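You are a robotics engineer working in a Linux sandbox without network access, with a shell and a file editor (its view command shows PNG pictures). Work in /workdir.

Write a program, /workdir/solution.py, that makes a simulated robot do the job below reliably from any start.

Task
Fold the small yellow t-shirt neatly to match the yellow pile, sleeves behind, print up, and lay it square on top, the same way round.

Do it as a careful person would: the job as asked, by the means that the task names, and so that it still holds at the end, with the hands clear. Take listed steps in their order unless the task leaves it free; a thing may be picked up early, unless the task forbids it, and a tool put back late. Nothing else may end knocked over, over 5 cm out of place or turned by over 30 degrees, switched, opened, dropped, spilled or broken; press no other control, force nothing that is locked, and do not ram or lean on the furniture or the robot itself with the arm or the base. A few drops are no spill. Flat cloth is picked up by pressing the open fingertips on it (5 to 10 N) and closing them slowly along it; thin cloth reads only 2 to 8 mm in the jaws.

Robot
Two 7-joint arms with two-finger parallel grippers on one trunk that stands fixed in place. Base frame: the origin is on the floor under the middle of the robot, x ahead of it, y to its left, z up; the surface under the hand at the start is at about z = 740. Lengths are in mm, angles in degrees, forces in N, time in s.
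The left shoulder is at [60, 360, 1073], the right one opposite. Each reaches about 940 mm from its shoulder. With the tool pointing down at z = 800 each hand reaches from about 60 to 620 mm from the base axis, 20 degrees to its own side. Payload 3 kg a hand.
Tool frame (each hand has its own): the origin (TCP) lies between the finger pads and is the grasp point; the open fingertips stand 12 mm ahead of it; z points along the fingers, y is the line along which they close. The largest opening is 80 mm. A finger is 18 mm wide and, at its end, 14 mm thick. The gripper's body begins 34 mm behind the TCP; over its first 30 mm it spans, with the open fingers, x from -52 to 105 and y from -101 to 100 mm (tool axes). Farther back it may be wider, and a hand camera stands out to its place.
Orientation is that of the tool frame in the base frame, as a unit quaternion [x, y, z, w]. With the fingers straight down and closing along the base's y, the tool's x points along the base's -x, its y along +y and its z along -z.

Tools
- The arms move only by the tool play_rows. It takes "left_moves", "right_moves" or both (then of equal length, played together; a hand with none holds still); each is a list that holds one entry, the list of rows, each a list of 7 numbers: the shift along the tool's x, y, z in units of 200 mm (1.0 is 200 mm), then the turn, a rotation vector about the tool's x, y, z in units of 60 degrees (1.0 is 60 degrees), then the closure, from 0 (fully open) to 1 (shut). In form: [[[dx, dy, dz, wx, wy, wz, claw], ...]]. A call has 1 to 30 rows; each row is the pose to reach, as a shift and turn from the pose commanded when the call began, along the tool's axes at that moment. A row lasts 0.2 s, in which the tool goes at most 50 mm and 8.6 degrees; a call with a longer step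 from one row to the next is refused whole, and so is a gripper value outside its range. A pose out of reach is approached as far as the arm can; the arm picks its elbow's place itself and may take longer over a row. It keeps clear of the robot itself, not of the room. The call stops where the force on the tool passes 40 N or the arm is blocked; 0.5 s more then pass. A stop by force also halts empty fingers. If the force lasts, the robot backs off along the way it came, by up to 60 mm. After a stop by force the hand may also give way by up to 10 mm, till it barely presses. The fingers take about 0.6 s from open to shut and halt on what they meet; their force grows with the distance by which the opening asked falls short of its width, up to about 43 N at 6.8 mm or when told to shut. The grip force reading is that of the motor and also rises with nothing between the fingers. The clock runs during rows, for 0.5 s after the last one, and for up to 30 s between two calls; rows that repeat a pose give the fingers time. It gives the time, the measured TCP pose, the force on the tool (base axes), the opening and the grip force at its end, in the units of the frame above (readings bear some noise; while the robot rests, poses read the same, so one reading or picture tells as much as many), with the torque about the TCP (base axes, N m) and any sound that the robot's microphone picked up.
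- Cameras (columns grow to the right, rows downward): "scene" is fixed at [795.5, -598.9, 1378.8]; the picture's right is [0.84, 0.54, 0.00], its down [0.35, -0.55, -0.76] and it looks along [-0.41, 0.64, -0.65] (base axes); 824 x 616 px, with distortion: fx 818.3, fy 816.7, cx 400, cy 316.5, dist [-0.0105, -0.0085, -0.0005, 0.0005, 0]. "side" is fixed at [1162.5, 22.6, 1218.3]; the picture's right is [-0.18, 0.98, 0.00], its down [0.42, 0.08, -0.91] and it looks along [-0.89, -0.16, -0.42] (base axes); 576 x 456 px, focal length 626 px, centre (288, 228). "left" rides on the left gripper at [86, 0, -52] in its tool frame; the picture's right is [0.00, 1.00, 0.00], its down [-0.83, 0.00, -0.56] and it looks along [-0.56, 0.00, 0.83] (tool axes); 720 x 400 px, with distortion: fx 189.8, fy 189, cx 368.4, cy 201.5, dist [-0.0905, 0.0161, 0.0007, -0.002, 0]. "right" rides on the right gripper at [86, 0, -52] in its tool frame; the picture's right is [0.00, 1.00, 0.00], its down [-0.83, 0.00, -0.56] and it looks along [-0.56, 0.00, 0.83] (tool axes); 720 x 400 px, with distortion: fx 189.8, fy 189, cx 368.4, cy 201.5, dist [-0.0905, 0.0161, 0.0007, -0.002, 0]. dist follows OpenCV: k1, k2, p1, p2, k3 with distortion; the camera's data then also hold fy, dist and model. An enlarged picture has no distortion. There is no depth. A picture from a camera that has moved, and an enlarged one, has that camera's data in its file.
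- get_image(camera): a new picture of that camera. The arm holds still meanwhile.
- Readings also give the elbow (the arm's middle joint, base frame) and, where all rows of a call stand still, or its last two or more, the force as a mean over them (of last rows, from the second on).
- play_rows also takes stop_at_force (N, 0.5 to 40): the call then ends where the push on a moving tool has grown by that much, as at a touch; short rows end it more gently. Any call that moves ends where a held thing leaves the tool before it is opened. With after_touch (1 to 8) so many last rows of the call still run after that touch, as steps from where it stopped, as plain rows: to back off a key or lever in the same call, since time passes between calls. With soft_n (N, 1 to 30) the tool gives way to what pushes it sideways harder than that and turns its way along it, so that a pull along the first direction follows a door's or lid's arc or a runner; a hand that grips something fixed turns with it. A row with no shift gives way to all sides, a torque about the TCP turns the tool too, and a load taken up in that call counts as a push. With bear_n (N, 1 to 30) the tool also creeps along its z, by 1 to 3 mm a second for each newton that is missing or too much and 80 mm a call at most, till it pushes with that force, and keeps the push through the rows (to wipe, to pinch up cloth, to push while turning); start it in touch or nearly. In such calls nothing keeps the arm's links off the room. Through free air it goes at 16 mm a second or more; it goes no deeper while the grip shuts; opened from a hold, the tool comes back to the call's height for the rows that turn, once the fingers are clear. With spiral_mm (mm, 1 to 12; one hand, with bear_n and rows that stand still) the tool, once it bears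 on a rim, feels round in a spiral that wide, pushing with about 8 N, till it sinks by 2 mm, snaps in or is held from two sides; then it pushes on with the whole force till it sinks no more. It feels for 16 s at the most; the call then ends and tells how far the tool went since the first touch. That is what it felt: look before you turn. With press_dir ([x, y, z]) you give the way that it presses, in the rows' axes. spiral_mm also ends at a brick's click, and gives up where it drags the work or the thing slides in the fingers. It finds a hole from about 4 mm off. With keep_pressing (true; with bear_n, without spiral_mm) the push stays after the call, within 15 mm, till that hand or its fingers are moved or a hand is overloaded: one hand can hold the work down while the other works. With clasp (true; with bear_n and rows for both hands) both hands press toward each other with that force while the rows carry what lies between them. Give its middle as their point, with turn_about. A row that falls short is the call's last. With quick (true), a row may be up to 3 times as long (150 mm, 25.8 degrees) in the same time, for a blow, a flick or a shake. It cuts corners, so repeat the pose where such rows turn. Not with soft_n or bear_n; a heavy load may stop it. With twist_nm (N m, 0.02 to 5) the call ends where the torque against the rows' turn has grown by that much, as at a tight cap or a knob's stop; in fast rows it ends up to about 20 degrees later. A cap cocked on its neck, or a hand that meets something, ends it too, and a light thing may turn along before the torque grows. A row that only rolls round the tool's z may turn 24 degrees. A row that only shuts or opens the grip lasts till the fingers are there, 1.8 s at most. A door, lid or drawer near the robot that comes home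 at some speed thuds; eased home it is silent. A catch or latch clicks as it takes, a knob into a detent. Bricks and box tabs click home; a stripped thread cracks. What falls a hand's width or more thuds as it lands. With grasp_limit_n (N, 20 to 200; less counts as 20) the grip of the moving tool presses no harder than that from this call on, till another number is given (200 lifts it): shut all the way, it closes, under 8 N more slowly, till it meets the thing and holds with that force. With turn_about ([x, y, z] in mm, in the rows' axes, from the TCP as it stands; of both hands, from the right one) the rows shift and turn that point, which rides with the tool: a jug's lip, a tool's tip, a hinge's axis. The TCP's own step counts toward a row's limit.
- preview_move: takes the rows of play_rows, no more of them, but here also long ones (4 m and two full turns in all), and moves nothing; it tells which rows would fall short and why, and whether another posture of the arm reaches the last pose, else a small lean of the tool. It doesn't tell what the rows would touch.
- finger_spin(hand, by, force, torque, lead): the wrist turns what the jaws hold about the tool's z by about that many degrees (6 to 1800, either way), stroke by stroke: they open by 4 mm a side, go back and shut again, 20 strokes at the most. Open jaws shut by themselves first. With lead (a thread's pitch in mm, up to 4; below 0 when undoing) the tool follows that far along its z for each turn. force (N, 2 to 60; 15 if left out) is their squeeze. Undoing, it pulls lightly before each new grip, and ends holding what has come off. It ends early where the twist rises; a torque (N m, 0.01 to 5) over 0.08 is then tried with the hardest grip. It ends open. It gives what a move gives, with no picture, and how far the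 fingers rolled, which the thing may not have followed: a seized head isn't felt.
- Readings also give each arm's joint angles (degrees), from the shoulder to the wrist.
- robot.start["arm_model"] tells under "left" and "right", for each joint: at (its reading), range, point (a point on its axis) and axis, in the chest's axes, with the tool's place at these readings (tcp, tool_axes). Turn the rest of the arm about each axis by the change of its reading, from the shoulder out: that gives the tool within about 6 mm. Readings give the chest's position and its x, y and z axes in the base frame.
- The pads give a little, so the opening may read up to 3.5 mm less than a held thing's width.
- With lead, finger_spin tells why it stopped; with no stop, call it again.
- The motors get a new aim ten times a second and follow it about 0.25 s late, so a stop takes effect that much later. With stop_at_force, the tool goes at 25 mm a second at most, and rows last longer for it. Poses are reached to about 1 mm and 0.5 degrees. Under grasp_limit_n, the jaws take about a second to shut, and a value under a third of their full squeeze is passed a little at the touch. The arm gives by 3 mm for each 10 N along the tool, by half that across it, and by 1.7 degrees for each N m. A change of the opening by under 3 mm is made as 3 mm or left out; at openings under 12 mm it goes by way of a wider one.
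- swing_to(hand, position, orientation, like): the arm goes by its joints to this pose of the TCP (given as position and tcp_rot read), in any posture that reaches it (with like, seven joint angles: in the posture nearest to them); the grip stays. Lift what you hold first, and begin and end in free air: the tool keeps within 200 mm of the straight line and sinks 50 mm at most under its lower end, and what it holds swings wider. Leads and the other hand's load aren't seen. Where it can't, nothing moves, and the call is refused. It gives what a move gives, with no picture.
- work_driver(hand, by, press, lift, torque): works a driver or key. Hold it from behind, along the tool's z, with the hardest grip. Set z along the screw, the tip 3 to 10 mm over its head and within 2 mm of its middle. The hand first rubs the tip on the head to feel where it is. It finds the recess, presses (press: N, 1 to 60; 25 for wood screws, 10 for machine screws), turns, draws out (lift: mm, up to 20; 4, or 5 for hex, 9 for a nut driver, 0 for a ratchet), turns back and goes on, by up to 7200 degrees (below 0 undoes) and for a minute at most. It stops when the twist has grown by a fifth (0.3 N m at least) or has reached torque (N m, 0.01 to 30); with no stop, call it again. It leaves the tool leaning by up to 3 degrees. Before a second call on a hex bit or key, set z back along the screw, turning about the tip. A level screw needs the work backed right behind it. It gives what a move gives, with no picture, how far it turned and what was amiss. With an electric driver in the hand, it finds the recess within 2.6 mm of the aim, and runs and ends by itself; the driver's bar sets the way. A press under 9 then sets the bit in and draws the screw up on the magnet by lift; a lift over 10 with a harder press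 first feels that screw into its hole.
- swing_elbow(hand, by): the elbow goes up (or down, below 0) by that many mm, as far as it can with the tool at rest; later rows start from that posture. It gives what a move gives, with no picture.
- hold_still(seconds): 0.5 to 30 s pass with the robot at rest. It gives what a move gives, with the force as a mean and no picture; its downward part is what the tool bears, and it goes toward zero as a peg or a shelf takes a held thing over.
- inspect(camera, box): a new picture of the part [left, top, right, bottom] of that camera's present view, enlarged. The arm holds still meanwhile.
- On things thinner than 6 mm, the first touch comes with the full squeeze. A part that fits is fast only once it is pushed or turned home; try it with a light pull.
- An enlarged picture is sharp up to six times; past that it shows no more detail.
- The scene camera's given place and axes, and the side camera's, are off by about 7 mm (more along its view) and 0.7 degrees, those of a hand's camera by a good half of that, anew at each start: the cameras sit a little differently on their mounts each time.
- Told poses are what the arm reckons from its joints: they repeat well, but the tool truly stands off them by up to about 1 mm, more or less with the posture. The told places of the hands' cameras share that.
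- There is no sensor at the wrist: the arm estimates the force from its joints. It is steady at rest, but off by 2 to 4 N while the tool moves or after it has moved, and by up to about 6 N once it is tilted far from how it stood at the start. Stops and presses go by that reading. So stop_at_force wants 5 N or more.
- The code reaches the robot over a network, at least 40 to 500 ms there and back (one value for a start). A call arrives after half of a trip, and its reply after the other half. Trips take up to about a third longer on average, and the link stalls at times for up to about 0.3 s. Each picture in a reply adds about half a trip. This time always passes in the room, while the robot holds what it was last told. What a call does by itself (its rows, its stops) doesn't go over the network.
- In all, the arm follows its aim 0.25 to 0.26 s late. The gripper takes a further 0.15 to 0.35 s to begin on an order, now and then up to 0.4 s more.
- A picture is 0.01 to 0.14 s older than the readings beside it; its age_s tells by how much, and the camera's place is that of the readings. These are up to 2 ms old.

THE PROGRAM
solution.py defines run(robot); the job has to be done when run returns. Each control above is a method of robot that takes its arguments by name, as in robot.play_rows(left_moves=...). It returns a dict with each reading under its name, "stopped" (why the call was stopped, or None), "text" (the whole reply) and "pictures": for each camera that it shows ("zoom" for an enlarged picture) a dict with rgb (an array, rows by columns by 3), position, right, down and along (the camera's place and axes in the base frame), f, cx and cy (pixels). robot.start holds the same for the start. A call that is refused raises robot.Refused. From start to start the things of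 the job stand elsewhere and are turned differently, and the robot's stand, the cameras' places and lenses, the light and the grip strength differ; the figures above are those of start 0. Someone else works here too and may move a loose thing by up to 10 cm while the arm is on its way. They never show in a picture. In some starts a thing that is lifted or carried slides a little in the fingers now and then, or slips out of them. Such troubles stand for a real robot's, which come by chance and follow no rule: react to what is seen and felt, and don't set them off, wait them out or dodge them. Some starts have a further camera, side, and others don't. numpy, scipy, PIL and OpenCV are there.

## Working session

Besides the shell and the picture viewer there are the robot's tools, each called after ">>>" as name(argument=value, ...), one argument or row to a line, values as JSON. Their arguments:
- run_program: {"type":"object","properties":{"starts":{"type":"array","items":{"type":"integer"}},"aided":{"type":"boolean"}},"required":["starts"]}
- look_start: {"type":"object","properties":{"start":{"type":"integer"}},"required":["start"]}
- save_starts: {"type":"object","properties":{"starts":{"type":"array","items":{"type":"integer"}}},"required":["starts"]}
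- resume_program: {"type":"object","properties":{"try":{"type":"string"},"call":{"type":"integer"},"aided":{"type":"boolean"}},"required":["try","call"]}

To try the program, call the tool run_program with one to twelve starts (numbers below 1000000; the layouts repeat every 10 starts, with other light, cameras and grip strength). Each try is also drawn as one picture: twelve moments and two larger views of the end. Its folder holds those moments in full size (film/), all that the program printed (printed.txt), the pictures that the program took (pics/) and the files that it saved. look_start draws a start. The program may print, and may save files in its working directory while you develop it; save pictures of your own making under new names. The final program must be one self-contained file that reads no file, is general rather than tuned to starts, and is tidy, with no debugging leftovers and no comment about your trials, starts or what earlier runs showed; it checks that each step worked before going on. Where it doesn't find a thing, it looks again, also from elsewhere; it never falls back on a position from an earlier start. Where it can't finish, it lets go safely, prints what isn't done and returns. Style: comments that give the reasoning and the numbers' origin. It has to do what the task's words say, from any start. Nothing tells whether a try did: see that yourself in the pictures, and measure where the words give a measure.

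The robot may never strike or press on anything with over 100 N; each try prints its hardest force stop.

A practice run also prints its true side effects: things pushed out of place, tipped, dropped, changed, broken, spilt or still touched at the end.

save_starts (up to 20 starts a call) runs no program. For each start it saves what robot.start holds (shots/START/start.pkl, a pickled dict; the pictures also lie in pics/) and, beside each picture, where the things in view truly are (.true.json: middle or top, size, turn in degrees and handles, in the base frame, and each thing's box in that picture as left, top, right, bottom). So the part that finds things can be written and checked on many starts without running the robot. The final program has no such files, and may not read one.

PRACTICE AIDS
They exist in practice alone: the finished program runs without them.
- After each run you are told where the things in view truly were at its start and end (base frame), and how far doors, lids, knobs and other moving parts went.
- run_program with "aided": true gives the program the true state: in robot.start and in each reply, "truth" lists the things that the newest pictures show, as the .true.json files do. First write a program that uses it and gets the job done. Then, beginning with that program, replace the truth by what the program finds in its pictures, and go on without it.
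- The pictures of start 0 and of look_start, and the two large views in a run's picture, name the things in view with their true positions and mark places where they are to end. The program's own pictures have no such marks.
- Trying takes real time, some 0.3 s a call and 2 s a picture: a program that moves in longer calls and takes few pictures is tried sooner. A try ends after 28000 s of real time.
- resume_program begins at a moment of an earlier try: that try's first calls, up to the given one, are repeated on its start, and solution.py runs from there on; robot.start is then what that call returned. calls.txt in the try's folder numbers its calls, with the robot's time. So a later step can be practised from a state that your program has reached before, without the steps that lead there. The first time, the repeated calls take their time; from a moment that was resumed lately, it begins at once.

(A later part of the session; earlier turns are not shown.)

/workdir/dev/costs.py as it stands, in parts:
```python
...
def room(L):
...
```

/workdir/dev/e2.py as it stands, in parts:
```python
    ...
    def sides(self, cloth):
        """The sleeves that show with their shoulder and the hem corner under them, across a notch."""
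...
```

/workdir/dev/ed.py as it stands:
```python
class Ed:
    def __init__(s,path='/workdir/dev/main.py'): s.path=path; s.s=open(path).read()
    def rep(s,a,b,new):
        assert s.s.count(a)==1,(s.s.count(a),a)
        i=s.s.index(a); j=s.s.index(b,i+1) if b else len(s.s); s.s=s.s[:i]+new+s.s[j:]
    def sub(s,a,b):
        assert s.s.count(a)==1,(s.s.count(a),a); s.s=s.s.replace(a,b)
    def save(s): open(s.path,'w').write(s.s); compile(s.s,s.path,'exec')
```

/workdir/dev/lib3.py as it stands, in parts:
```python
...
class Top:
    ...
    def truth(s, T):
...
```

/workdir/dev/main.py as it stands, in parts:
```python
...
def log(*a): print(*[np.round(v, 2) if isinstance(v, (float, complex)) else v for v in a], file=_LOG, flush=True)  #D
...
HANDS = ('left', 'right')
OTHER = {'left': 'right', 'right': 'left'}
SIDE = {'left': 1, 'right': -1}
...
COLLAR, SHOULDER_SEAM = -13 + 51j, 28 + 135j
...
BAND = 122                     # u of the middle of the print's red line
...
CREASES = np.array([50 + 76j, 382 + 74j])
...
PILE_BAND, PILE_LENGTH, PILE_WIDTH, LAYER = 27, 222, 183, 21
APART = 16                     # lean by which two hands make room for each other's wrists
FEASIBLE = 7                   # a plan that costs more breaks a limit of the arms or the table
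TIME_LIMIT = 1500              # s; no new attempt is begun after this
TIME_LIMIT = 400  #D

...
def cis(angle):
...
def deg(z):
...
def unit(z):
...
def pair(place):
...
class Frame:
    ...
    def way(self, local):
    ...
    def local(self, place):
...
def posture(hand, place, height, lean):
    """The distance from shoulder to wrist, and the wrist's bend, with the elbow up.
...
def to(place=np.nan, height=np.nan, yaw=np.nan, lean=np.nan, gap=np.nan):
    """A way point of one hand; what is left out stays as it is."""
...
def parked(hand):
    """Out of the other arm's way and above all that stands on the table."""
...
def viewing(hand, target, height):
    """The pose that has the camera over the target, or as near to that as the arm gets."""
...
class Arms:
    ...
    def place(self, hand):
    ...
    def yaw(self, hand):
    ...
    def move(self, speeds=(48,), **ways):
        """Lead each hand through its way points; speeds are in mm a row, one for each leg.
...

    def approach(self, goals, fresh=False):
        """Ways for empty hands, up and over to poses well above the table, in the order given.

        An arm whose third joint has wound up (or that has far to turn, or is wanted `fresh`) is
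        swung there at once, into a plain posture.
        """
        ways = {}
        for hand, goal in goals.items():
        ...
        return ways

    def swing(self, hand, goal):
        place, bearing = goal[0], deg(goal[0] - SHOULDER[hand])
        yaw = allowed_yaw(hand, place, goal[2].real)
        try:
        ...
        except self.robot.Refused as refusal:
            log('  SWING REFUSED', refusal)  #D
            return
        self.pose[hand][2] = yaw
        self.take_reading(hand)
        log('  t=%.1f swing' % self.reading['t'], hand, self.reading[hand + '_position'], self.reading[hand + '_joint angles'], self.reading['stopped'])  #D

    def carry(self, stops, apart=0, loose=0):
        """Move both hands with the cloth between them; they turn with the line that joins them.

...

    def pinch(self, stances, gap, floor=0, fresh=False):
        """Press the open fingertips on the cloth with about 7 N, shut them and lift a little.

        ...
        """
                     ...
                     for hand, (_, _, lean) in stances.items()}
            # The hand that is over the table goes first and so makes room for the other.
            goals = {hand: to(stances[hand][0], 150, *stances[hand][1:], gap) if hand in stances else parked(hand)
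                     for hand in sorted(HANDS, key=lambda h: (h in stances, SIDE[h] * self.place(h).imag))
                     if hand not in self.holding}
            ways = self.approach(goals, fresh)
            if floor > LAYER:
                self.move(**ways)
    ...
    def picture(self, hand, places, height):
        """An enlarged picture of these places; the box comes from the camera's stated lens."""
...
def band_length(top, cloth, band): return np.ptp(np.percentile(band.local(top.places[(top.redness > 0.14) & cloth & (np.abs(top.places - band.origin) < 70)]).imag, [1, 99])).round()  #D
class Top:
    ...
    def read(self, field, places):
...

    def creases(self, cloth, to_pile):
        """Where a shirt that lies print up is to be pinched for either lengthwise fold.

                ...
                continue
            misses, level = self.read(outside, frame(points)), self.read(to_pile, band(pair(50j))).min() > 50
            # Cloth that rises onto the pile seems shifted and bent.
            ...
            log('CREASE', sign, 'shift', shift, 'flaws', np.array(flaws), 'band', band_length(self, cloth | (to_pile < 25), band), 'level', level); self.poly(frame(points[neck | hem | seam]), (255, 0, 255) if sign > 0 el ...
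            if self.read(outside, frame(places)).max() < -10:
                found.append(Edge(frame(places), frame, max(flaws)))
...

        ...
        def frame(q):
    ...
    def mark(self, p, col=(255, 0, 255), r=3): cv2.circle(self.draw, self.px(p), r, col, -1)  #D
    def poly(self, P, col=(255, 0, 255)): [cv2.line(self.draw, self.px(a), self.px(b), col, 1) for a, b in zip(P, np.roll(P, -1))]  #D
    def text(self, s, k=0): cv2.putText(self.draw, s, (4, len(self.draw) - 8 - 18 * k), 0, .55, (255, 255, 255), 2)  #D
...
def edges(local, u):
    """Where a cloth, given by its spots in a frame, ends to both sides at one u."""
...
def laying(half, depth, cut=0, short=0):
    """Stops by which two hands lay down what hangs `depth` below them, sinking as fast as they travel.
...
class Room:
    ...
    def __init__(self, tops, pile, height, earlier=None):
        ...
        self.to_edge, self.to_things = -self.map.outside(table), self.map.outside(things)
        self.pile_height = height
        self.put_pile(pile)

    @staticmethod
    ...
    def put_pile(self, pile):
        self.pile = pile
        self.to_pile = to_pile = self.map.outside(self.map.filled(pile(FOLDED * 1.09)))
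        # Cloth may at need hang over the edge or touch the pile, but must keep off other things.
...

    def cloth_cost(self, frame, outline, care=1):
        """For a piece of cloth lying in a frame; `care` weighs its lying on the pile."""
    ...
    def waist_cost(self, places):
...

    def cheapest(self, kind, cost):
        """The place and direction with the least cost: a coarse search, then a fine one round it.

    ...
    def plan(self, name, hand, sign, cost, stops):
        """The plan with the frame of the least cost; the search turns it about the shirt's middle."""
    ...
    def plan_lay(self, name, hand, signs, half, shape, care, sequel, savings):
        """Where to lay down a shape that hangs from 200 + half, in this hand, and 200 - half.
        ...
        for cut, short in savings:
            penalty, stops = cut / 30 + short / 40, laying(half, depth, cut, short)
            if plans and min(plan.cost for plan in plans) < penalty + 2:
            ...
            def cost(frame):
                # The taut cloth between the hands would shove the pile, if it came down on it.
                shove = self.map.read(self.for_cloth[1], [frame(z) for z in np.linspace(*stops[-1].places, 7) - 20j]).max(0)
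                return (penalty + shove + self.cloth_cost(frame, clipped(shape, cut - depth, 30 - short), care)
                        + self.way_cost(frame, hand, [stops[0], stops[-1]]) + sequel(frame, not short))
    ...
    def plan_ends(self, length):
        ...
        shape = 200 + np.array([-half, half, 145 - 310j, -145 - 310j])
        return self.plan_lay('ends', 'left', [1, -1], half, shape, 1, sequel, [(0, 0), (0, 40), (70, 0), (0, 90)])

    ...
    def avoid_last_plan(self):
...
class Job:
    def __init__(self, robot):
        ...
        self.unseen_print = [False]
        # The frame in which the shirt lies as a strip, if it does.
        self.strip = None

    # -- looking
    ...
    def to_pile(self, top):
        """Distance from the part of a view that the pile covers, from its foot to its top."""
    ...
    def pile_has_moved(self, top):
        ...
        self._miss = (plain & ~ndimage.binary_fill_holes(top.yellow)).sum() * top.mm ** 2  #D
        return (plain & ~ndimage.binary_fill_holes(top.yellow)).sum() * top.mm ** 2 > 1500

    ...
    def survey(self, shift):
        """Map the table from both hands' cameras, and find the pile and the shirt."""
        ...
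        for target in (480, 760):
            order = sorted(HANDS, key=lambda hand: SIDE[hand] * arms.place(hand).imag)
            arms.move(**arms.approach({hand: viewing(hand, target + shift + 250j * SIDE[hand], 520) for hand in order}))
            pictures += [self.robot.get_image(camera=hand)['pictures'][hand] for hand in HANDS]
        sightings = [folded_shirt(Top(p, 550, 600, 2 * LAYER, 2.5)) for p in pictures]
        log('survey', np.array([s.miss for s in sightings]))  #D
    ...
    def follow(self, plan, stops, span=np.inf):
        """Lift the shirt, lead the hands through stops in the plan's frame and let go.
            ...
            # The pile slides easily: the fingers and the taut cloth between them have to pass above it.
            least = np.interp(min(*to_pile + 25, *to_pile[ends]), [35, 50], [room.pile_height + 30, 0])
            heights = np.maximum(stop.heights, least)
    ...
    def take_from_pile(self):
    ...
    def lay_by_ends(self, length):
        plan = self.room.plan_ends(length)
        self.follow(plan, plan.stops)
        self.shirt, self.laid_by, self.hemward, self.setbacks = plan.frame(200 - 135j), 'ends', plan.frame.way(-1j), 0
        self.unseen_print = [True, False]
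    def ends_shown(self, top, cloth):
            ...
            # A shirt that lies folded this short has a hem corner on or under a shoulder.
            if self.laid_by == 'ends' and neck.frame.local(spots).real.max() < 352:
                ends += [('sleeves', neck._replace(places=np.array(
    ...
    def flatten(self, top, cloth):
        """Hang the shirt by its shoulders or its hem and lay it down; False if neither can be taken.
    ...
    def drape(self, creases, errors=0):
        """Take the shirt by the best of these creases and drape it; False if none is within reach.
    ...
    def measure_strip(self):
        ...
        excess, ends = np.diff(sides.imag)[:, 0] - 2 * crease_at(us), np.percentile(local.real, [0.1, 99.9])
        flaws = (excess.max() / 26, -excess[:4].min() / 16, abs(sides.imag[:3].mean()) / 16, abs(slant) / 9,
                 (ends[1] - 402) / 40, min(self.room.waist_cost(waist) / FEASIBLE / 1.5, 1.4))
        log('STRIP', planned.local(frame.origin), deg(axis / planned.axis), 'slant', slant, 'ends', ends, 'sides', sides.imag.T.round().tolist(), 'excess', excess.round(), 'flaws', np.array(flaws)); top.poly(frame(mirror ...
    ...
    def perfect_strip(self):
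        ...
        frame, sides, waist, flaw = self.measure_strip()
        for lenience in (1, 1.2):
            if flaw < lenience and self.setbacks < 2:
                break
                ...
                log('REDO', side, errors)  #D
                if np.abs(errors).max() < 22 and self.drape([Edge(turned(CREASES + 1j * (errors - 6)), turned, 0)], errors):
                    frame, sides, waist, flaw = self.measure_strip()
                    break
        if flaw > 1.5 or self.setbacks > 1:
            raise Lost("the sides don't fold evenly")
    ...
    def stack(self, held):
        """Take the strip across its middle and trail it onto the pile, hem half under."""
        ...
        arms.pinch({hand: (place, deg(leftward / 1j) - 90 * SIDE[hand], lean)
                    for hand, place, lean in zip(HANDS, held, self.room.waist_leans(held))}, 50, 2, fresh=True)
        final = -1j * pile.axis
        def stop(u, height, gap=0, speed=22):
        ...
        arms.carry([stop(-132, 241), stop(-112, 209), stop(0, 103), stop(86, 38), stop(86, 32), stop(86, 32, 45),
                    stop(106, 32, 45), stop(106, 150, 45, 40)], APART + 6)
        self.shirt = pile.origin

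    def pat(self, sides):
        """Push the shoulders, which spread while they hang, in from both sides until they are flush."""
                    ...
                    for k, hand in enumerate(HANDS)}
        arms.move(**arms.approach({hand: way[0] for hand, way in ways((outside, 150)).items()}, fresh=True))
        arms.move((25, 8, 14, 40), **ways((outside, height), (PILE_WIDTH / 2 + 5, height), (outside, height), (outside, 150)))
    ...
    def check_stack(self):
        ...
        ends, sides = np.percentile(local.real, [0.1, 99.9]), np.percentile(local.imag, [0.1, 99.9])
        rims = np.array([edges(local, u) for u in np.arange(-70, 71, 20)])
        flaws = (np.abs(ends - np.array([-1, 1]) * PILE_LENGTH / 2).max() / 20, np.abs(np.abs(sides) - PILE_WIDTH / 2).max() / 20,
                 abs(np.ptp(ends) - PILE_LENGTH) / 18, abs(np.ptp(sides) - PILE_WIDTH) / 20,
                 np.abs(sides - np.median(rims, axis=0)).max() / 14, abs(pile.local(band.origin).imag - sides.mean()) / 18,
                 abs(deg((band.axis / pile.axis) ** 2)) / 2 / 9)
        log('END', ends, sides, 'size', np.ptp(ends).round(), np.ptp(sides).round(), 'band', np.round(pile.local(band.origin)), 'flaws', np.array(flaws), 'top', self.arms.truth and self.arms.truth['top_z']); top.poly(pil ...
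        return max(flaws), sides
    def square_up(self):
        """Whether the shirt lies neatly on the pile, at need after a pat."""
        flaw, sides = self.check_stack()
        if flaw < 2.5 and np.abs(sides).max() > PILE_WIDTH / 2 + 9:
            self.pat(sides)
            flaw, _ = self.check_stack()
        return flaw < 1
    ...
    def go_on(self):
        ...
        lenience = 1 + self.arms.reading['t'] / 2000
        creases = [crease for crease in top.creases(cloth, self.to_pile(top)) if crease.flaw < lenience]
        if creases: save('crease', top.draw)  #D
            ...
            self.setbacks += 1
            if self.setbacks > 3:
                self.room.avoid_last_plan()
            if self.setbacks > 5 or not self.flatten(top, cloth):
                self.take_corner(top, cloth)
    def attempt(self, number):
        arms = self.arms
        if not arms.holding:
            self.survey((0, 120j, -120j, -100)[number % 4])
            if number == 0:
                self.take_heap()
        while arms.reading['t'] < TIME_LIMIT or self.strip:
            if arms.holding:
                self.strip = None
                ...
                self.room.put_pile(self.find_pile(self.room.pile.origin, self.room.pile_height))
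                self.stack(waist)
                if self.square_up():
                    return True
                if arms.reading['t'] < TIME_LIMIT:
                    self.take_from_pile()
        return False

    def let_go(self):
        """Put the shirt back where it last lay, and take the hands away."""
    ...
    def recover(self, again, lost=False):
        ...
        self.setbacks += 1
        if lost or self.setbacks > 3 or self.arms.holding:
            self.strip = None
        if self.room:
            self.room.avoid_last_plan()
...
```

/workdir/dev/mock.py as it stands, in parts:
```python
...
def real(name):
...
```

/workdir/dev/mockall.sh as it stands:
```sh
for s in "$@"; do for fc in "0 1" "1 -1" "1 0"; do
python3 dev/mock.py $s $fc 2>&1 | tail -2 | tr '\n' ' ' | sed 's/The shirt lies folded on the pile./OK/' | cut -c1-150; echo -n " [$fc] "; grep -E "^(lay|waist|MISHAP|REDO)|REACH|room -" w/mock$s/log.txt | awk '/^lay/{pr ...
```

View /workdir/w/m.png

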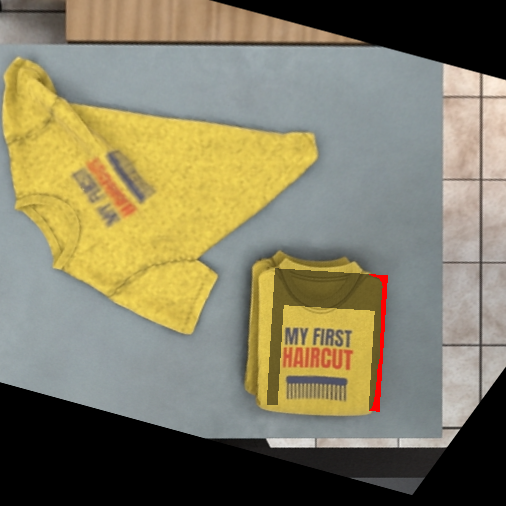

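```bash
cd /workdir; cat > /tmp/e.py <<'E'
from ed import Ed
e=Ed()
e.sub(".sum() * top.mm ** 2 > 1500",".sum() * top.mm ** 2 > 2200")
# approach
e.rep("    def approach(self, goals, fresh=False):","    def swing(self, hand, goal):",'''    def approach(self, goals):
        """Ways for empty hands, up and over to poses well above the table, in the order given.

        An arm whose third joint has wound up, or that has far to turn, is swung there at once.
        """
        ways = {}
        for hand, goal in goals.items():
            if abs(self.reading[hand + '_joint angles'][2]) > 42 or abs(goal[2] - self.yaw(hand)) > 125:
                self.move(**ways, **{hand: [self.rise(hand)]})
                ways = {arrived: [to(), to()] for arrived in ways}
                self.swing(hand, np.where(np.isnan(goal), self.pose[hand], goal))
            ways[hand] = [self.rise(hand), goal]
        return ways

    def inner_first(self):
        """The hand that is over the table goes first and so makes room for the other."""
        return sorted(HANDS, key=lambda hand: SIDE[hand] * self.place(hand).imag)

    def close_in(self, goals):
        """Like `approach`, for poses so near each other that both arms need a plain posture.

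        A swing wants more room than rows do, so it ends off to the hand's own side.
        """
        for hand in self.inner_first():
            self.move(**{hand: [self.rise(hand)]})
            aside = unit(unit(goals[hand][0] - goals[OTHER[hand]][0]) + 1.5j * SIDE[hand])
            for distance in (45, 110, 200):
                if self.swing(hand, goals[hand] + [distance * aside, 0, 0, 0, 0]):
                    break
        return {hand: [to(), goal] for hand, goal in goals.items()}

''')
e.sub("""    def swing(self, hand, goal):
""",'''    def swing(self, hand, goal):
        """Go to a pose by the joints, into a plain posture; False if the arm finds no way."""
''')
e.sub("""            log('  SWING REFUSED', refusal)  #D
            return
""","""            log('  SWING REFUSED', refusal)  #D
            return False
""")
e.sub("self.reading[hand + '_joint angles'], self.reading['stopped'])  #D\n\n    def carry","self.reading[hand + '_joint angles'], self.reading['stopped'])  #D\n        return True\n\n    def carry")
e.sub("def pinch(self, stances, gap, floor=0, fresh=False):","def pinch(self, stances, gap, floor=0, close=False):")
e.sub("""            # The hand that is over the table goes first and so makes room for the other.
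            goals = {hand: to(stances[hand][0], 150, *stances[hand][1:], gap) if hand in stances else parked(hand)
                     for hand in sorted(HANDS, key=lambda h: (h in stances, SIDE[h] * self.place(h).imag))
                     if hand not in self.holding}
            ways = self.approach(goals, fresh)
""","""            goals = {hand: to(stances[hand][0], 150, *stances[hand][1:], gap) if hand in stances else parked(hand)
                     for hand in sorted(self.inner_first(), key=stances.__contains__) if hand not in self.holding}
            ways, close = self.close_in(goals) if close else self.approach(goals), False
""")
e.sub("50, 2, fresh=True)","50, 2, close=True)")
e.sub("""            order = sorted(HANDS, key=lambda hand: SIDE[hand] * arms.place(hand).imag)
            arms.move(**arms.approach({hand: viewing(hand, target + shift + 250j * SIDE[hand], 520) for hand in order}))
""","""            arms.move(**arms.approach({hand: viewing(hand, target + shift + 250j * SIDE[hand], 520)
                                       for hand in arms.inner_first()}))
""")
e.sub("arms.move(**arms.approach({hand: way[0] for hand, way in ways((outside, 150)).items()}, fresh=True))","arms.move(**arms.close_in({hand: way[0] for hand, way in ways((outside, 150)).items()}))")
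# creases by the print
e.sub("def creases(self, cloth, to_pile):","def creases(self, cloth, to_pile, pile_height):")
e.rep("            misses, level = self.read(outside, frame(points))","            if self.read(outside, frame(places)).max() < -10:",'''            # Cloth by the pile rises onto it, which shifts and bends it in the picture.
            near = np.interp(self.read(to_pile, frame(pair(COLLAR))).min(), [40, 70], [1, 0])
            rise = np.interp(self.read(to_pile, band.origin), [-10, 45], [pile_height, 0])
            shift = frame.local(band.origin + (self.camera - band.origin) * rise / self.camera_height) - BAND
            misses, slant = self.read(outside, frame(points)), deg((band.axis / frame.axis) ** 2) / 2
            # A hem that is evenly short, being turned in or rising over the pile, does no harm.
            lack = np.median(misses[hem & shown])
            flaws = (np.abs(misses[neck & shown]).mean() / (7 + 14 * near), np.abs(misses * shown)[seam].max() / 20,
                     np.abs(misses[hem & shown] - lack).max() / 18, abs(lack) / 40,
                     max(abs(shift.real), abs(shift.imag)) / (22 + 14 * near), abs(slant) / (10 + 5 * near))
            # The fold at the neck goes by the print, less the width that the rise takes up, and
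            # the fingers must stay on the hem.
            places = CREASES + [near * max(shift.real, 0) + 1j * (0.85 * shift.imag - rise / 6), -lack]
            log('CREASE', sign, 'shift', shift, 'flaws', np.array(flaws), 'band', band_length(self, cloth | (to_pile < 25), band), 'rise', rise, 'near', near); self.poly(frame(points[neck | hem | seam]), (255, 0, 255) if sign > 0 else (0, 255, 255)); [self.mark(z, (255, 0, 255) if sign > 0 else (0, 255, 255)) for z in frame(places)]; self.text('%.1f' % max(flaws), sign > 0)  #D
''')
e.sub("top.creases(cloth, self.to_pile(top)) if crease.flaw < lenience]","top.creases(cloth, self.to_pile(top), self.room.pile_height)\n                   if crease.flaw < lenience]")
e.sub("abs(sides.imag[:3].mean()) / 16, abs(slant) / 9,","abs(sides.imag[:2].mean()) / 15, abs(slant) / 9,")
e.sub("if np.abs(errors).max() < 22 and self.drape(","if abs(errors[0]) < 16 and self.drape(")
e.sub("""        for lenience in (1, 1.2):
            if flaw < lenience and self.setbacks < 2:""","""        for lenience in (1, 1.15):
            if flaw < lenience and self.setbacks < 2:""")
e.sub("if flaw > 1.5 or self.setbacks > 1:","if flaw > 1.35 or self.setbacks > 1:")
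e.sub("min(self.room.waist_cost(waist) / FEASIBLE / 1.5, 1.4))","np.interp(self.room.waist_cost(waist), [0, 1.5 * FEASIBLE, 6 * FEASIBLE], [0, 1, 1.4]))")
# pile drift
e.sub("""        self.pile_height = height
        self.put_pile(pile)
""","""        self.pile_height, self.pile_home = height, earlier.pile_home if earlier else pile.origin
        self.put_pile(pile)
""")
e.sub("""        self.pile = pile
        self.to_pile""","""        self.pile, self.drift = pile, abs(pile.origin - self.pile_home)
        self.to_pile""")
e.sub("""                # The taut cloth between the hands would shove the pile, if it came down on it.
                shove = self.map.read(self.for_cloth[1], [frame(z) for z in np.linspace(*stops[-1].places, 7) - 20j]).max(0)
                return (penalty + shove + self.cloth_cost(""","""                return (penalty + self.shove(frame, stops) * (1.5 if self.drift > 20 else 0.2)
                        + self.cloth_cost(""")
e.sub("""    def cheapest(self, kind, cost):""",'''    def shove(self, frame, stops):
        """How much the cloth between the hands ends on the pile, which it can push along by some 7 mm."""
        return self.map.read(self.for_cloth[1], [frame(z) for z in np.linspace(*stops[-1].places, 7) - 20j]).max(0)

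    def cheapest(self, kind, cost):''')
e.sub("""        self.follow(plan, plan.stops)
        self.shirt, self.laid_by""","""        self.room.drift += 7 * (self.room.shove(plan.frame, plan.stops) > 2)
        self.follow(plan, plan.stops)
        self.shirt, self.laid_by""")
e.sub("penalty, stops = cut / 30 + short / 40, laying(half, depth, cut, short)","penalty, stops = cut / 30 + short / (20 if name == 'ends' else 40), laying(half, depth, cut, short)")
e.sub("""[35, 50], [room.pile_height + 30, 0])""","""[35, 50], [room.pile_height + (60 if np.isinf(span) else 30), 0])""")
e.sub("if self.laid_by == 'ends' and neck.frame.local(spots).real.max() < 352:","if self.laid_by == 'ends' and neck.frame.local(spots).real.max() < 352:")
# stacked state
e.sub("""        # The frame in which the shirt lies as a strip, if it does.
        self.strip = None
""","""        # The frame in which the shirt lies as a strip, if it does, and whether it has been laid on the pile.
        self.strip, self.stacked = None, False
""")
e.sub("""stop(106, 32, 45), stop(106, 150, 45, 40)], APART + 6)
        self.shirt = pile.origin
""","""stop(106, 32, 45), stop(106, 150, 45, 40)], APART + 6)
        self.shirt, self.stacked = pile.origin, True
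""")
e.sub("""        if flaw < 2.5 and np.abs(sides).max() > PILE_WIDTH / 2 + 9:
            self.pat(sides)
            flaw, _""","""        if flaw < 2 and (np.abs(sides).max() > PILE_WIDTH / 2 + 9 or np.ptp(sides) > PILE_WIDTH + 11):
            try:
                self.pat(sides)
            except Mishap as mishap:
                print('The pat broke off:', mishap)
                log('PAT FAILED', mishap)  #D
                self.let_go()
            flaw, _""")
e.sub("""        rims = np.array([edges(local, u) for u in np.arange(-70, 71, 20)])
""","""        rims = np.array([edges(local, u) for u in np.arange(-70, 71, 20)])
        # The collar is in line with the print's middle.
        slant, middle = deg((band.axis / pile.axis) ** 2) / 2, pile.local(band.origin) - 1j * sides.mean()
        collar = middle - BAND * cis(slant)
""")
e.sub("""abs(pile.local(band.origin).imag - sides.mean()) / 18,
                 abs(deg((band.axis / pile.axis) ** 2)) / 2 / 9)""","""abs(middle.imag) / 18, abs(collar.imag) / 22, abs(slant) / 9)""")
e.sub("'band', np.round(pile.local(band.origin)), 'flaws'","'band', np.round(pile.local(band.origin)), 'collar', np.round(collar.imag), 'true', self.arms.truth and np.round(pile.local(complex(*self.arms.truth['neck'][:2])).imag - sides.mean()), 'flaws'")
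e.sub("""        if not arms.holding:
            self.survey((0""","""        if not arms.holding and not self.stacked:
            self.survey((0""")
e.sub("""        while arms.reading['t'] < TIME_LIMIT or self.strip:
            if arms.holding:""","""        while arms.reading['t'] < TIME_LIMIT or self.strip or self.stacked:
            if self.stacked:
                if self.square_up():
                    return True
                self.stacked = False
                if arms.reading['t'] < TIME_LIMIT:
                    self.take_from_pile()
            elif arms.holding:""")
e.sub("""                self.stack(waist)
                if self.square_up():
                    return True
                if arms.reading['t'] < TIME_LIMIT:
                    self.take_from_pile()
""","""                self.stack(waist)
""")
e.sub("""        if lost or self.setbacks > 3 or self.arms.holding:
            self.strip = None
""","""        if lost or self.setbacks > 3 or self.arms.holding:
            self.strip, self.stacked = None, False
""")
e.sub("if self.setbacks > 5 or not self.flatten(top, cloth):","if self.setbacks > 4 or not self.flatten(top, cloth):")
e.sub("""            if self.setbacks > 3:
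                self.room.avoid_last_plan()""","""            if self.setbacks > 2:
                self.room.avoid_last_plan()""")
e.save()
E
PYTHONPATH=/workdir/dev python3 /tmp/e.py; (bash dev/mockall.sh 43 > /tmp/m1.txt 2>&1 &) ; bash dev/mockall.sh 46 48 > /tmp/m2.txt 2>&1; sleep 15; cat /tmp/m1.txt /tmp/m2.txt | cut -c1-330
```

```text
Not done: the shirt is not folded and on the pile. 43 cpu 48.0 robot 430 
 [0 1] ends 8.12 l -1 v-280.0 s-90.0; neck 19.0 l -1 v-375.0 s0.0; ends 8.12 l -1 v-280.0 s-90.0; neck 19.0 l -1 v-375.0 s0.0; ends 8.12 l -1 v-280.0 s-90.0; neck 19.0 l -1 v-375.0 s0.0; ends 8.12 l -1 v-280.0 s-90.0; neck 19.0 l -1 v-375.0 s0.0; ends 8.12 l -1 v-280.0 s-90.0; neck 19.0 l -1 v-375.0 s0.0; ends 8.12 l -1 v-280.0 
OK 43 cpu 17.5 robot 182 
 [1 -1] ends 8.12 l -1 v-280.0 s-90.0; neck 8.44 l 1 v-315.0 s-30.0; hem 18.79 r 1 v-390.0 s0.0; drape 10.33 r 1 v-259.0 s-208.0; waist cost 4.42; 
Not done: the shirt is not folded and on the pile. 43 cpu 50.4 robot 408 
 [1 0] ends 8.12 l -1 v-280.0 s-90.0; hem 18.78 l -1 v-390.0 s0.0; hem 28.41 r -1 v-415.0 s0.0;    room -3.93 40 41; MISHAP the arms would meet; ends 8.12 l -1 v-280.0 s-90.0; hem 18.78 l -1 v-390.0 s0.0; hem 29.83 r -1 v-415.0 s0.0;    room -8.59 40 41; MISHAP the arms would meet; ends 8.12 l -1 v-280.0 s-90.0; hem 18.78 l -1 v
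Not done: the shirt is not folded and on the pile. 46 cpu 33.4 robot 425 
 [0 1] ends 5.65 l -1 v-280.0 s-40.0; neck 16.23 l -1 v-375.0 s0.0; ends 5.64 l -1 v-280.0 s-40.0; neck 16.23 l -1 v-375.0 s0.0; ends 5.64 l -1 v-280.0 s-40.0; neck 16.23 l -1 v-375.0 s0.0; ends 5.64 l -1 v-280.0 s-40.0; neck 16.23 l -1 v-375.0 s0.0; ends 5.64 l -1 v-280.0 s-40.0; neck 16.23 l -1 v-375.0 s0.0; ends 5.64 l -1 v-2
OK 46 cpu 13.1 robot 171 
 [1 -1] ends 5.65 l -1 v-280.0 s-40.0; neck 8.85 l -1 v-315.0 s-90.0; hem 10.62 l -1 v-415.0 s0.0; drape 4.81 r 1 v-259.0 s-208.0; waist cost 2.73; 
OK 46 cpu 12.0 robot 175 
 [1 0] ends 5.65 l -1 v-280.0 s-40.0; hem 10.62 l -1 v-415.0 s0.0; hem 30.81 r -1 v-390.0 s0.0; drape 4.81 r 1 v-259.0 s-208.0; waist cost 2.73; 
OK 48 cpu 14.9 robot 179 
 [0 1] ends 1.52 l -1 v-340.0 s0.0; neck 3.4 l -1 v-315.0 s-30.0; hem 4.28 l 1 v-415.0 s0.0; drape 2.7 r 1 v-259.0 s-208.0; waist cost 2.64; 
OK 48 cpu 27.7 robot 245 
 [1 -1] ends 1.52 l -1 v-340.0 s0.0; neck 10.29 l 1 v-375.0 s0.0; hem 11.29 r 1 v-415.0 s0.0; hem 4.28 r -1 v-415.0 s0.0; hem 11.09 l -1 v-415.0 s0.0; drape 2.7 r 1 v-259.0 s-208.0; waist cost 2.64; 
OK 48 cpu 6.5 robot 154 
 [1 0] ends 1.52 l -1 v-340.0 s0.0; hem 4.28 l 1 v-415.0 s0.0; drape 2.7 r 1 v-259.0 s-208.0; waist cost 2.64; 
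```

```bash
cd /workdir; grep -m1 'plans ends' w/mock43/log.txt w/mock46/log.txt; grep -h 'plans ends' runs/019_start2[01][36]/log.txt | head -20; grep -h '^lay ends' runs/019_start2[01][36]/log.txt | head -12; P='neck|hem|corner|crease|sleeves' python3 dev/seq.py 019 200 9 203 213 206 216
```

```text
w/mock43/log.txt:  plans ends left [1, -1] [12.1, 21.0, 13.4, 8.3, 15.2, 19.7, 11.3, 8.1]
w/mock46/log.txt:  plans ends left [1, -1] [9.1, 14.7, 8.3, 5.6, 11.7, 14.1]
  plans ends left [1, -1] [10.9, 21.0, 14.1, 19.6]
  plans ends left [1, -1] [10.9, 20.8, 14.2, 19.6]
  plans ends left [1, -1] [9.9, 15.8, 12.6, 14.4]
  plans ends left [1, -1] [9.5, 15.9, 12.2, 14.5]
  plans ends left [1, -1] [8.7, 15.6, 11.5, 14.5]
  plans ends left [1, -1] [9.1, 15.5, 11.8, 14.3]
  plans ends left [1, -1] [11.1, 21.6, 13.7, 21.0]
  plans ends left [1, -1] [11.1, 26.0, 14.5, 21.4]
  plans ends left [1, -1] [11.1, 21.6, 13.8, 21.1]
  plans ends left [1, -1] [9.2, 15.2, 11.9, 14.2]
  plans ends left [1, -1] [8.6, 15.2, 11.4, 14.3]
  plans ends left [1, -1] [9.2, 15.2, 11.9, 14.2]
  plans ends left [1, -1] [7.4, 10.6, 10.0, 9.7]
  plans ends left [1, -1] [7.9, 10.0, 10.5, 9.4]
lay ends 10.92 left (420+250j) 74.0 1 start v -340.0 end 0.0 span inf
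lay ends 10.87 left (420+250j) 74.0 1 start v -340.0 end 0.0 span inf
lay ends 9.92 left (540-56j) 96.0 1 start v -340.0 end 0.0 span inf
lay ends 9.46 left (540-56j) 96.0 1 start v -340.0 end 0.0 span inf
lay ends 8.68 left (534-56j) 96.0 1 start v -340.0 end 0.0 span inf
lay ends 9.1 left (540-56j) 96.0 1 start v -340.0 end 0.0 span inf
lay ends 11.12 left (426+250j) 74.0 1 start v -340.0 end 0.0 span inf
lay ends 11.13 left (426+238j) 76.0 1 start v -340.0 end 0.0 span inf
lay ends 11.12 left (426+244j) 74.0 1 start v -340.0 end 0.0 span inf
lay ends 9.19 left (534-62j) 96.0 1 start v -340.0 end 0.0 span inf
lay ends 8.64 left (534-62j) 98.0 1 start v -340.0 end 0.0 span inf
lay ends 9.19 left (534-62j) 96.0 1 start v -340.0 end 0.0 span inf
36
```

View /workdir/w/m.png

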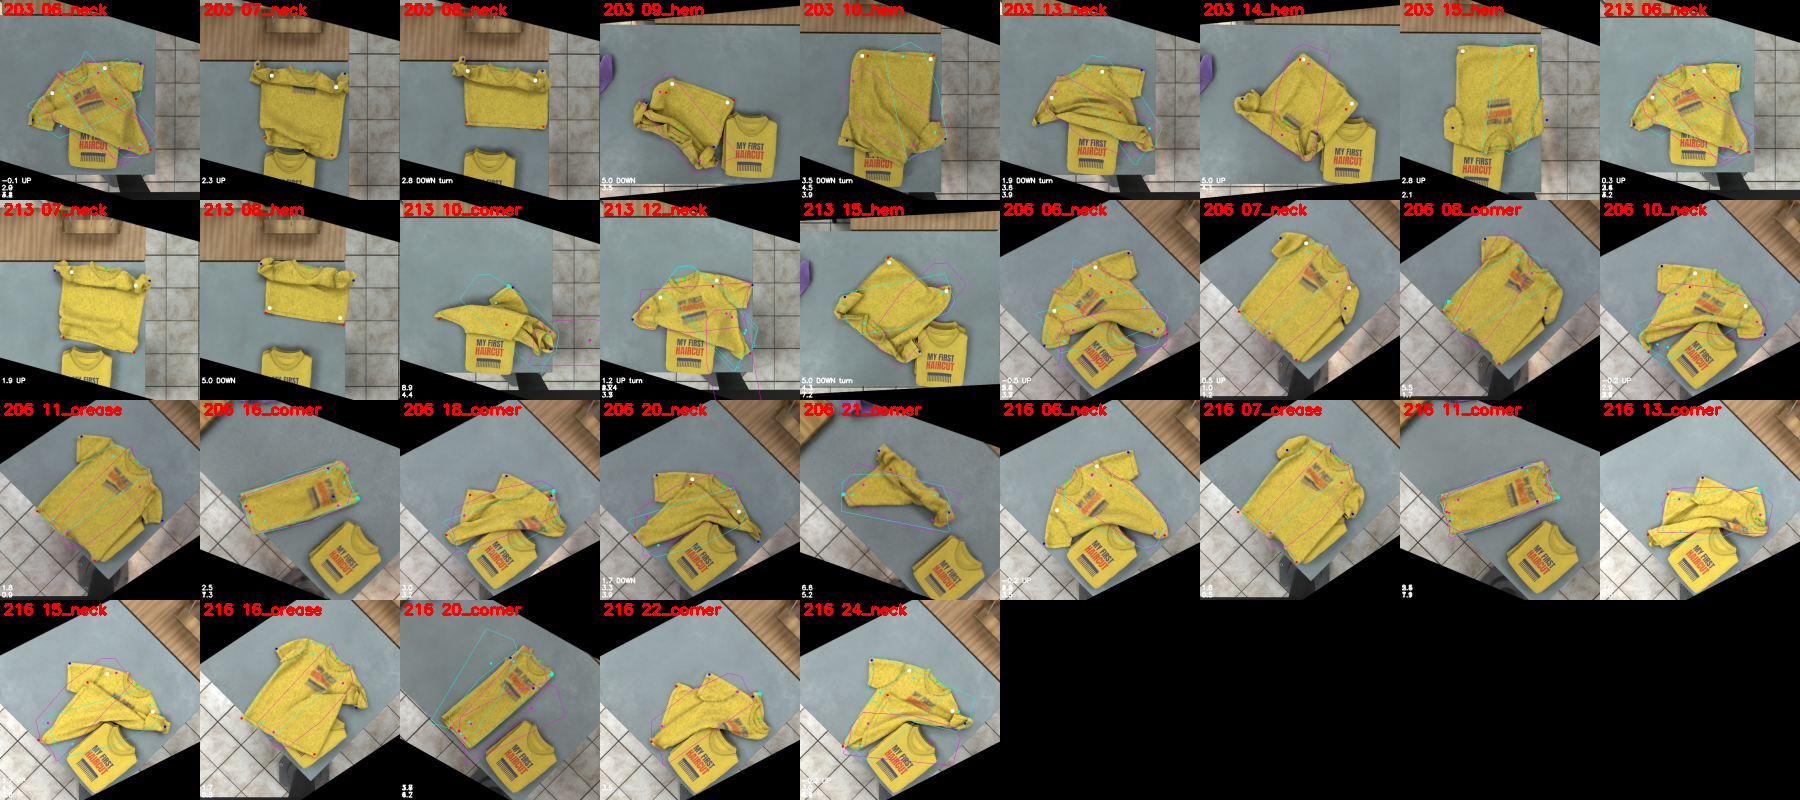

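```bash
cd /workdir; cat > /tmp/e.py <<'E'
from ed import Ed
e=Ed()
e.sub("self.shove(frame, stops) * (1.5 if self.drift > 20 else 0.2)","self.shove(frame, stops) * (1.5 if self.drift > DRIFT else 0.1)")
e.sub("short / (20 if name == 'ends' else 40)","short / 40")
e.sub("""        return self.plan_lay('ends', 'left', [1, -1], half, shape, 1, sequel, [(0, 0), (0, 40), (70, 0), (0, 90)])""",
"""        # Cut short, this lay leaves a roll that is hard to read, so that is done only to spare the pile.
        savings = [(0, 0), (0, 40), (0, 90)] if self.drift > DRIFT else [(0, 0), (70, 0)]
        return self.plan_lay('ends', 'left', [1, -1], half, shape, 1, sequel, savings)""")
e.sub("FEASIBLE = 7 ","DRIFT = 20                     # once the pile has been nudged this far, it is given a wider berth\nFEASIBLE = 7 ")
e.save()
E
PYTHONPATH=/workdir/dev python3 /tmp/e.py; (bash dev/mockall.sh 43 > /tmp/m1.txt 2>&1 &) ; bash dev/mockall.sh 46 > /tmp/m2.txt 2>&1; sleep 40; cat /tmp/m1.txt /tmp/m2.txt | cut -c1-430; python3 dev/costs.py 3 6
```

```text
OK 43 cpu 15.8 robot 185 
 [0 1] ends 11.3 l 1 v-340.0 s0.0; neck 8.43 r -1 v-315.0 s-30.0; hem 18.79 r 1 v-390.0 s0.0; drape 10.33 r 1 v-259.0 s-208.0; waist cost 4.42; 
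OK 43 cpu 29.4 robot 367 
 [1 -1] ends 11.3 l 1 v-340.0 s0.0; neck 16.14 r 1 v-375.0 s0.0; ends 11.3 l 1 v-340.0 s0.0; neck 16.14 r 1 v-375.0 s0.0; ends 11.3 l 1 v-340.0 s0.0; neck 16.14 r 1 v-375.0 s0.0; ends 5.87 l -1 v-280.0 s-90.0; neck 8.46 l 1 v-315.0 s-30.0; hem 18.79 r 1 v-390.0 s0.0; drape 10.33 r 1 v-259.0 s-208.0; waist cost 4.42; 
OK 43 cpu 7.8 robot 159 
 [1 0] ends 11.3 l 1 v-340.0 s0.0; hem 18.79 r 1 v-390.0 s0.0; drape 10.33 r 1 v-259.0 s-208.0; waist cost 4.42; 
OK 46 cpu 15.6 robot 174 
 [0 1] ends 8.54 l 1 v-340.0 s0.0; neck 8.85 r 1 v-315.0 s-90.0; hem 10.62 l -1 v-415.0 s0.0; drape 4.81 r 1 v-259.0 s-208.0; waist cost 2.73; 
OK 46 cpu 27.5 robot 345 
 [1 -1] ends 8.54 l 1 v-340.0 s0.0; neck 13.77 r 1 v-375.0 s0.0; ends 8.53 l 1 v-340.0 s0.0; neck 13.77 r 1 v-375.0 s0.0; ends 8.53 l 1 v-340.0 s0.0; neck 13.77 r 1 v-375.0 s0.0; ends 3.7 l -1 v-280.0 s-90.0; neck 8.85 l -1 v-315.0 s-90.0; hem 10.62 l -1 v-415.0 s0.0; drape 4.81 r 1 v-259.0 s-208.0; waist cost 2.73; 
OK 46 cpu 6.5 robot 152 
 [1 0] ends 8.54 l 1 v-340.0 s0.0; hem 10.37 r 1 v-415.0 s0.0; drape 4.81 r 1 v-259.0 s-208.0; waist cost 2.73; 
3 left 1 7.1 [0.1, 0.1, 0.4, 0.1, 0.1, 6.7, 0.9] cloth 3.8 waist 2.2
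3 left -1 12.0 [0.1, 0.1, 0.2, 0.1, 0.1, 1.2, 4.4] cloth 8.3 waist 1.2
3 right 1 11.8 [0.4, 0.1, 0.0, 0.0, 0.0, 5.1, 3.2] cloth 7.2 waist 2.0
3 right -1 44.1 [2.3, 1.2, 8.1, 0.3, 0.4, 1.6, 5.4] cloth 21.9 waist 8.9
6 left 1 17.6 [0.8, 0.2, 1.6, 0.1, 0.1, 4.4, 3.1] cloth 8.2 waist 1.8
6 left -1 11.3 [0.2, 0.2, 2.0, 0.4, 0.2, 1.4, 3.1] cloth 3.6 waist 1.1
6 right 1 4.8 [0.2, 0.1, 0.1, 0.1, 0.1, 0.7, 1.0] cloth 0.6 waist 2.0
6 right -1 16.2 [0.0, 0.0, 2.5, 0.0, 0.0, 0.7, 4.6] cloth 1.2 waist 5.0
```

View /workdir/w/m.png

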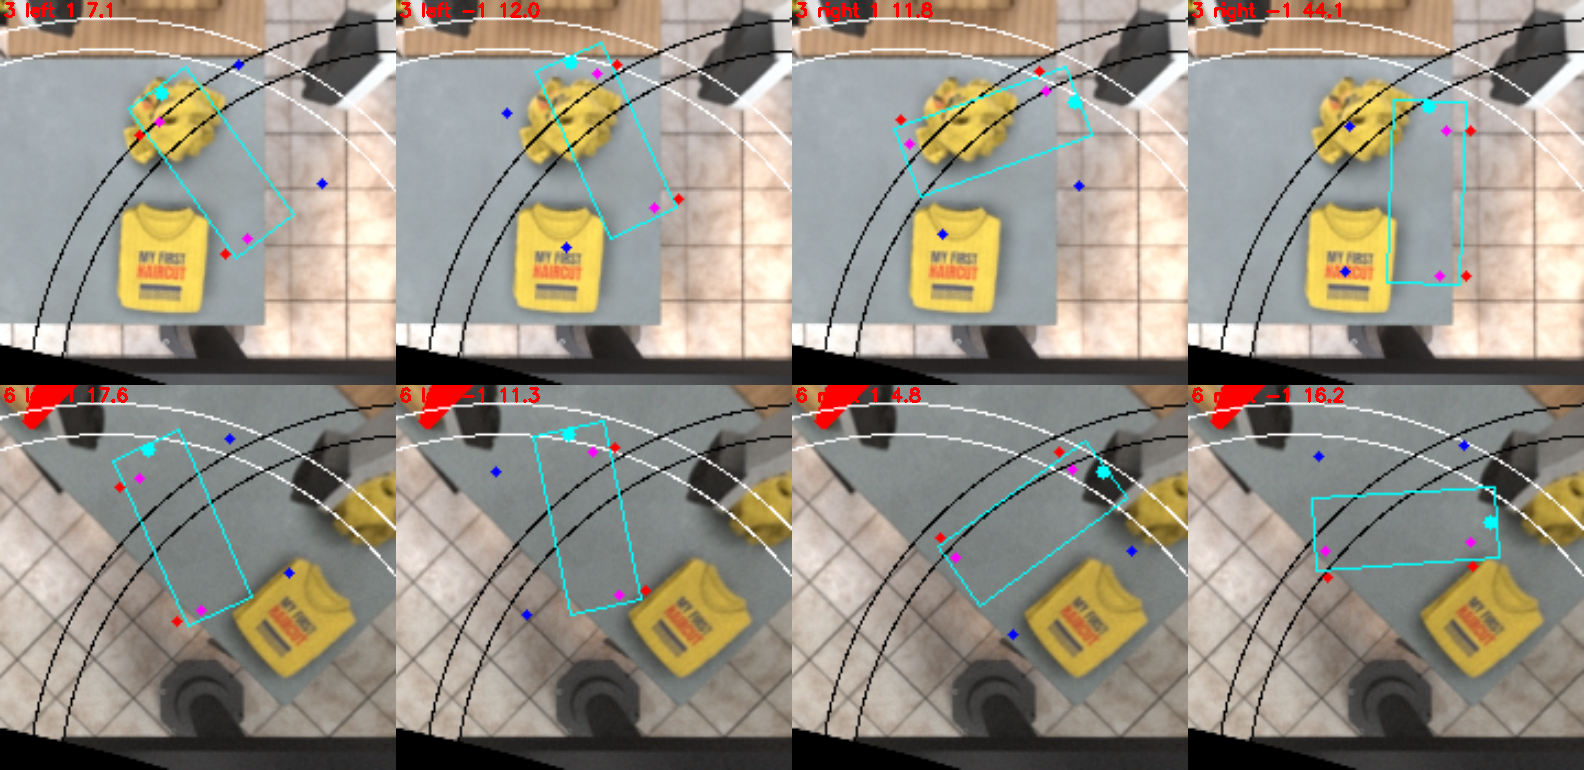

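```bash
cd /workdir; sed -i 's/^TIME_LIMIT = 400  #D/TIME_LIMIT = 470  #D/' dev/main.py; python3 dev/mock.py 48 0 1; cp dev/main.py dev/main_v9.py; cp dev/main.py solution.py
```

```text
The shirt lies folded on the pile.
48 cpu 16.5 robot 179
```

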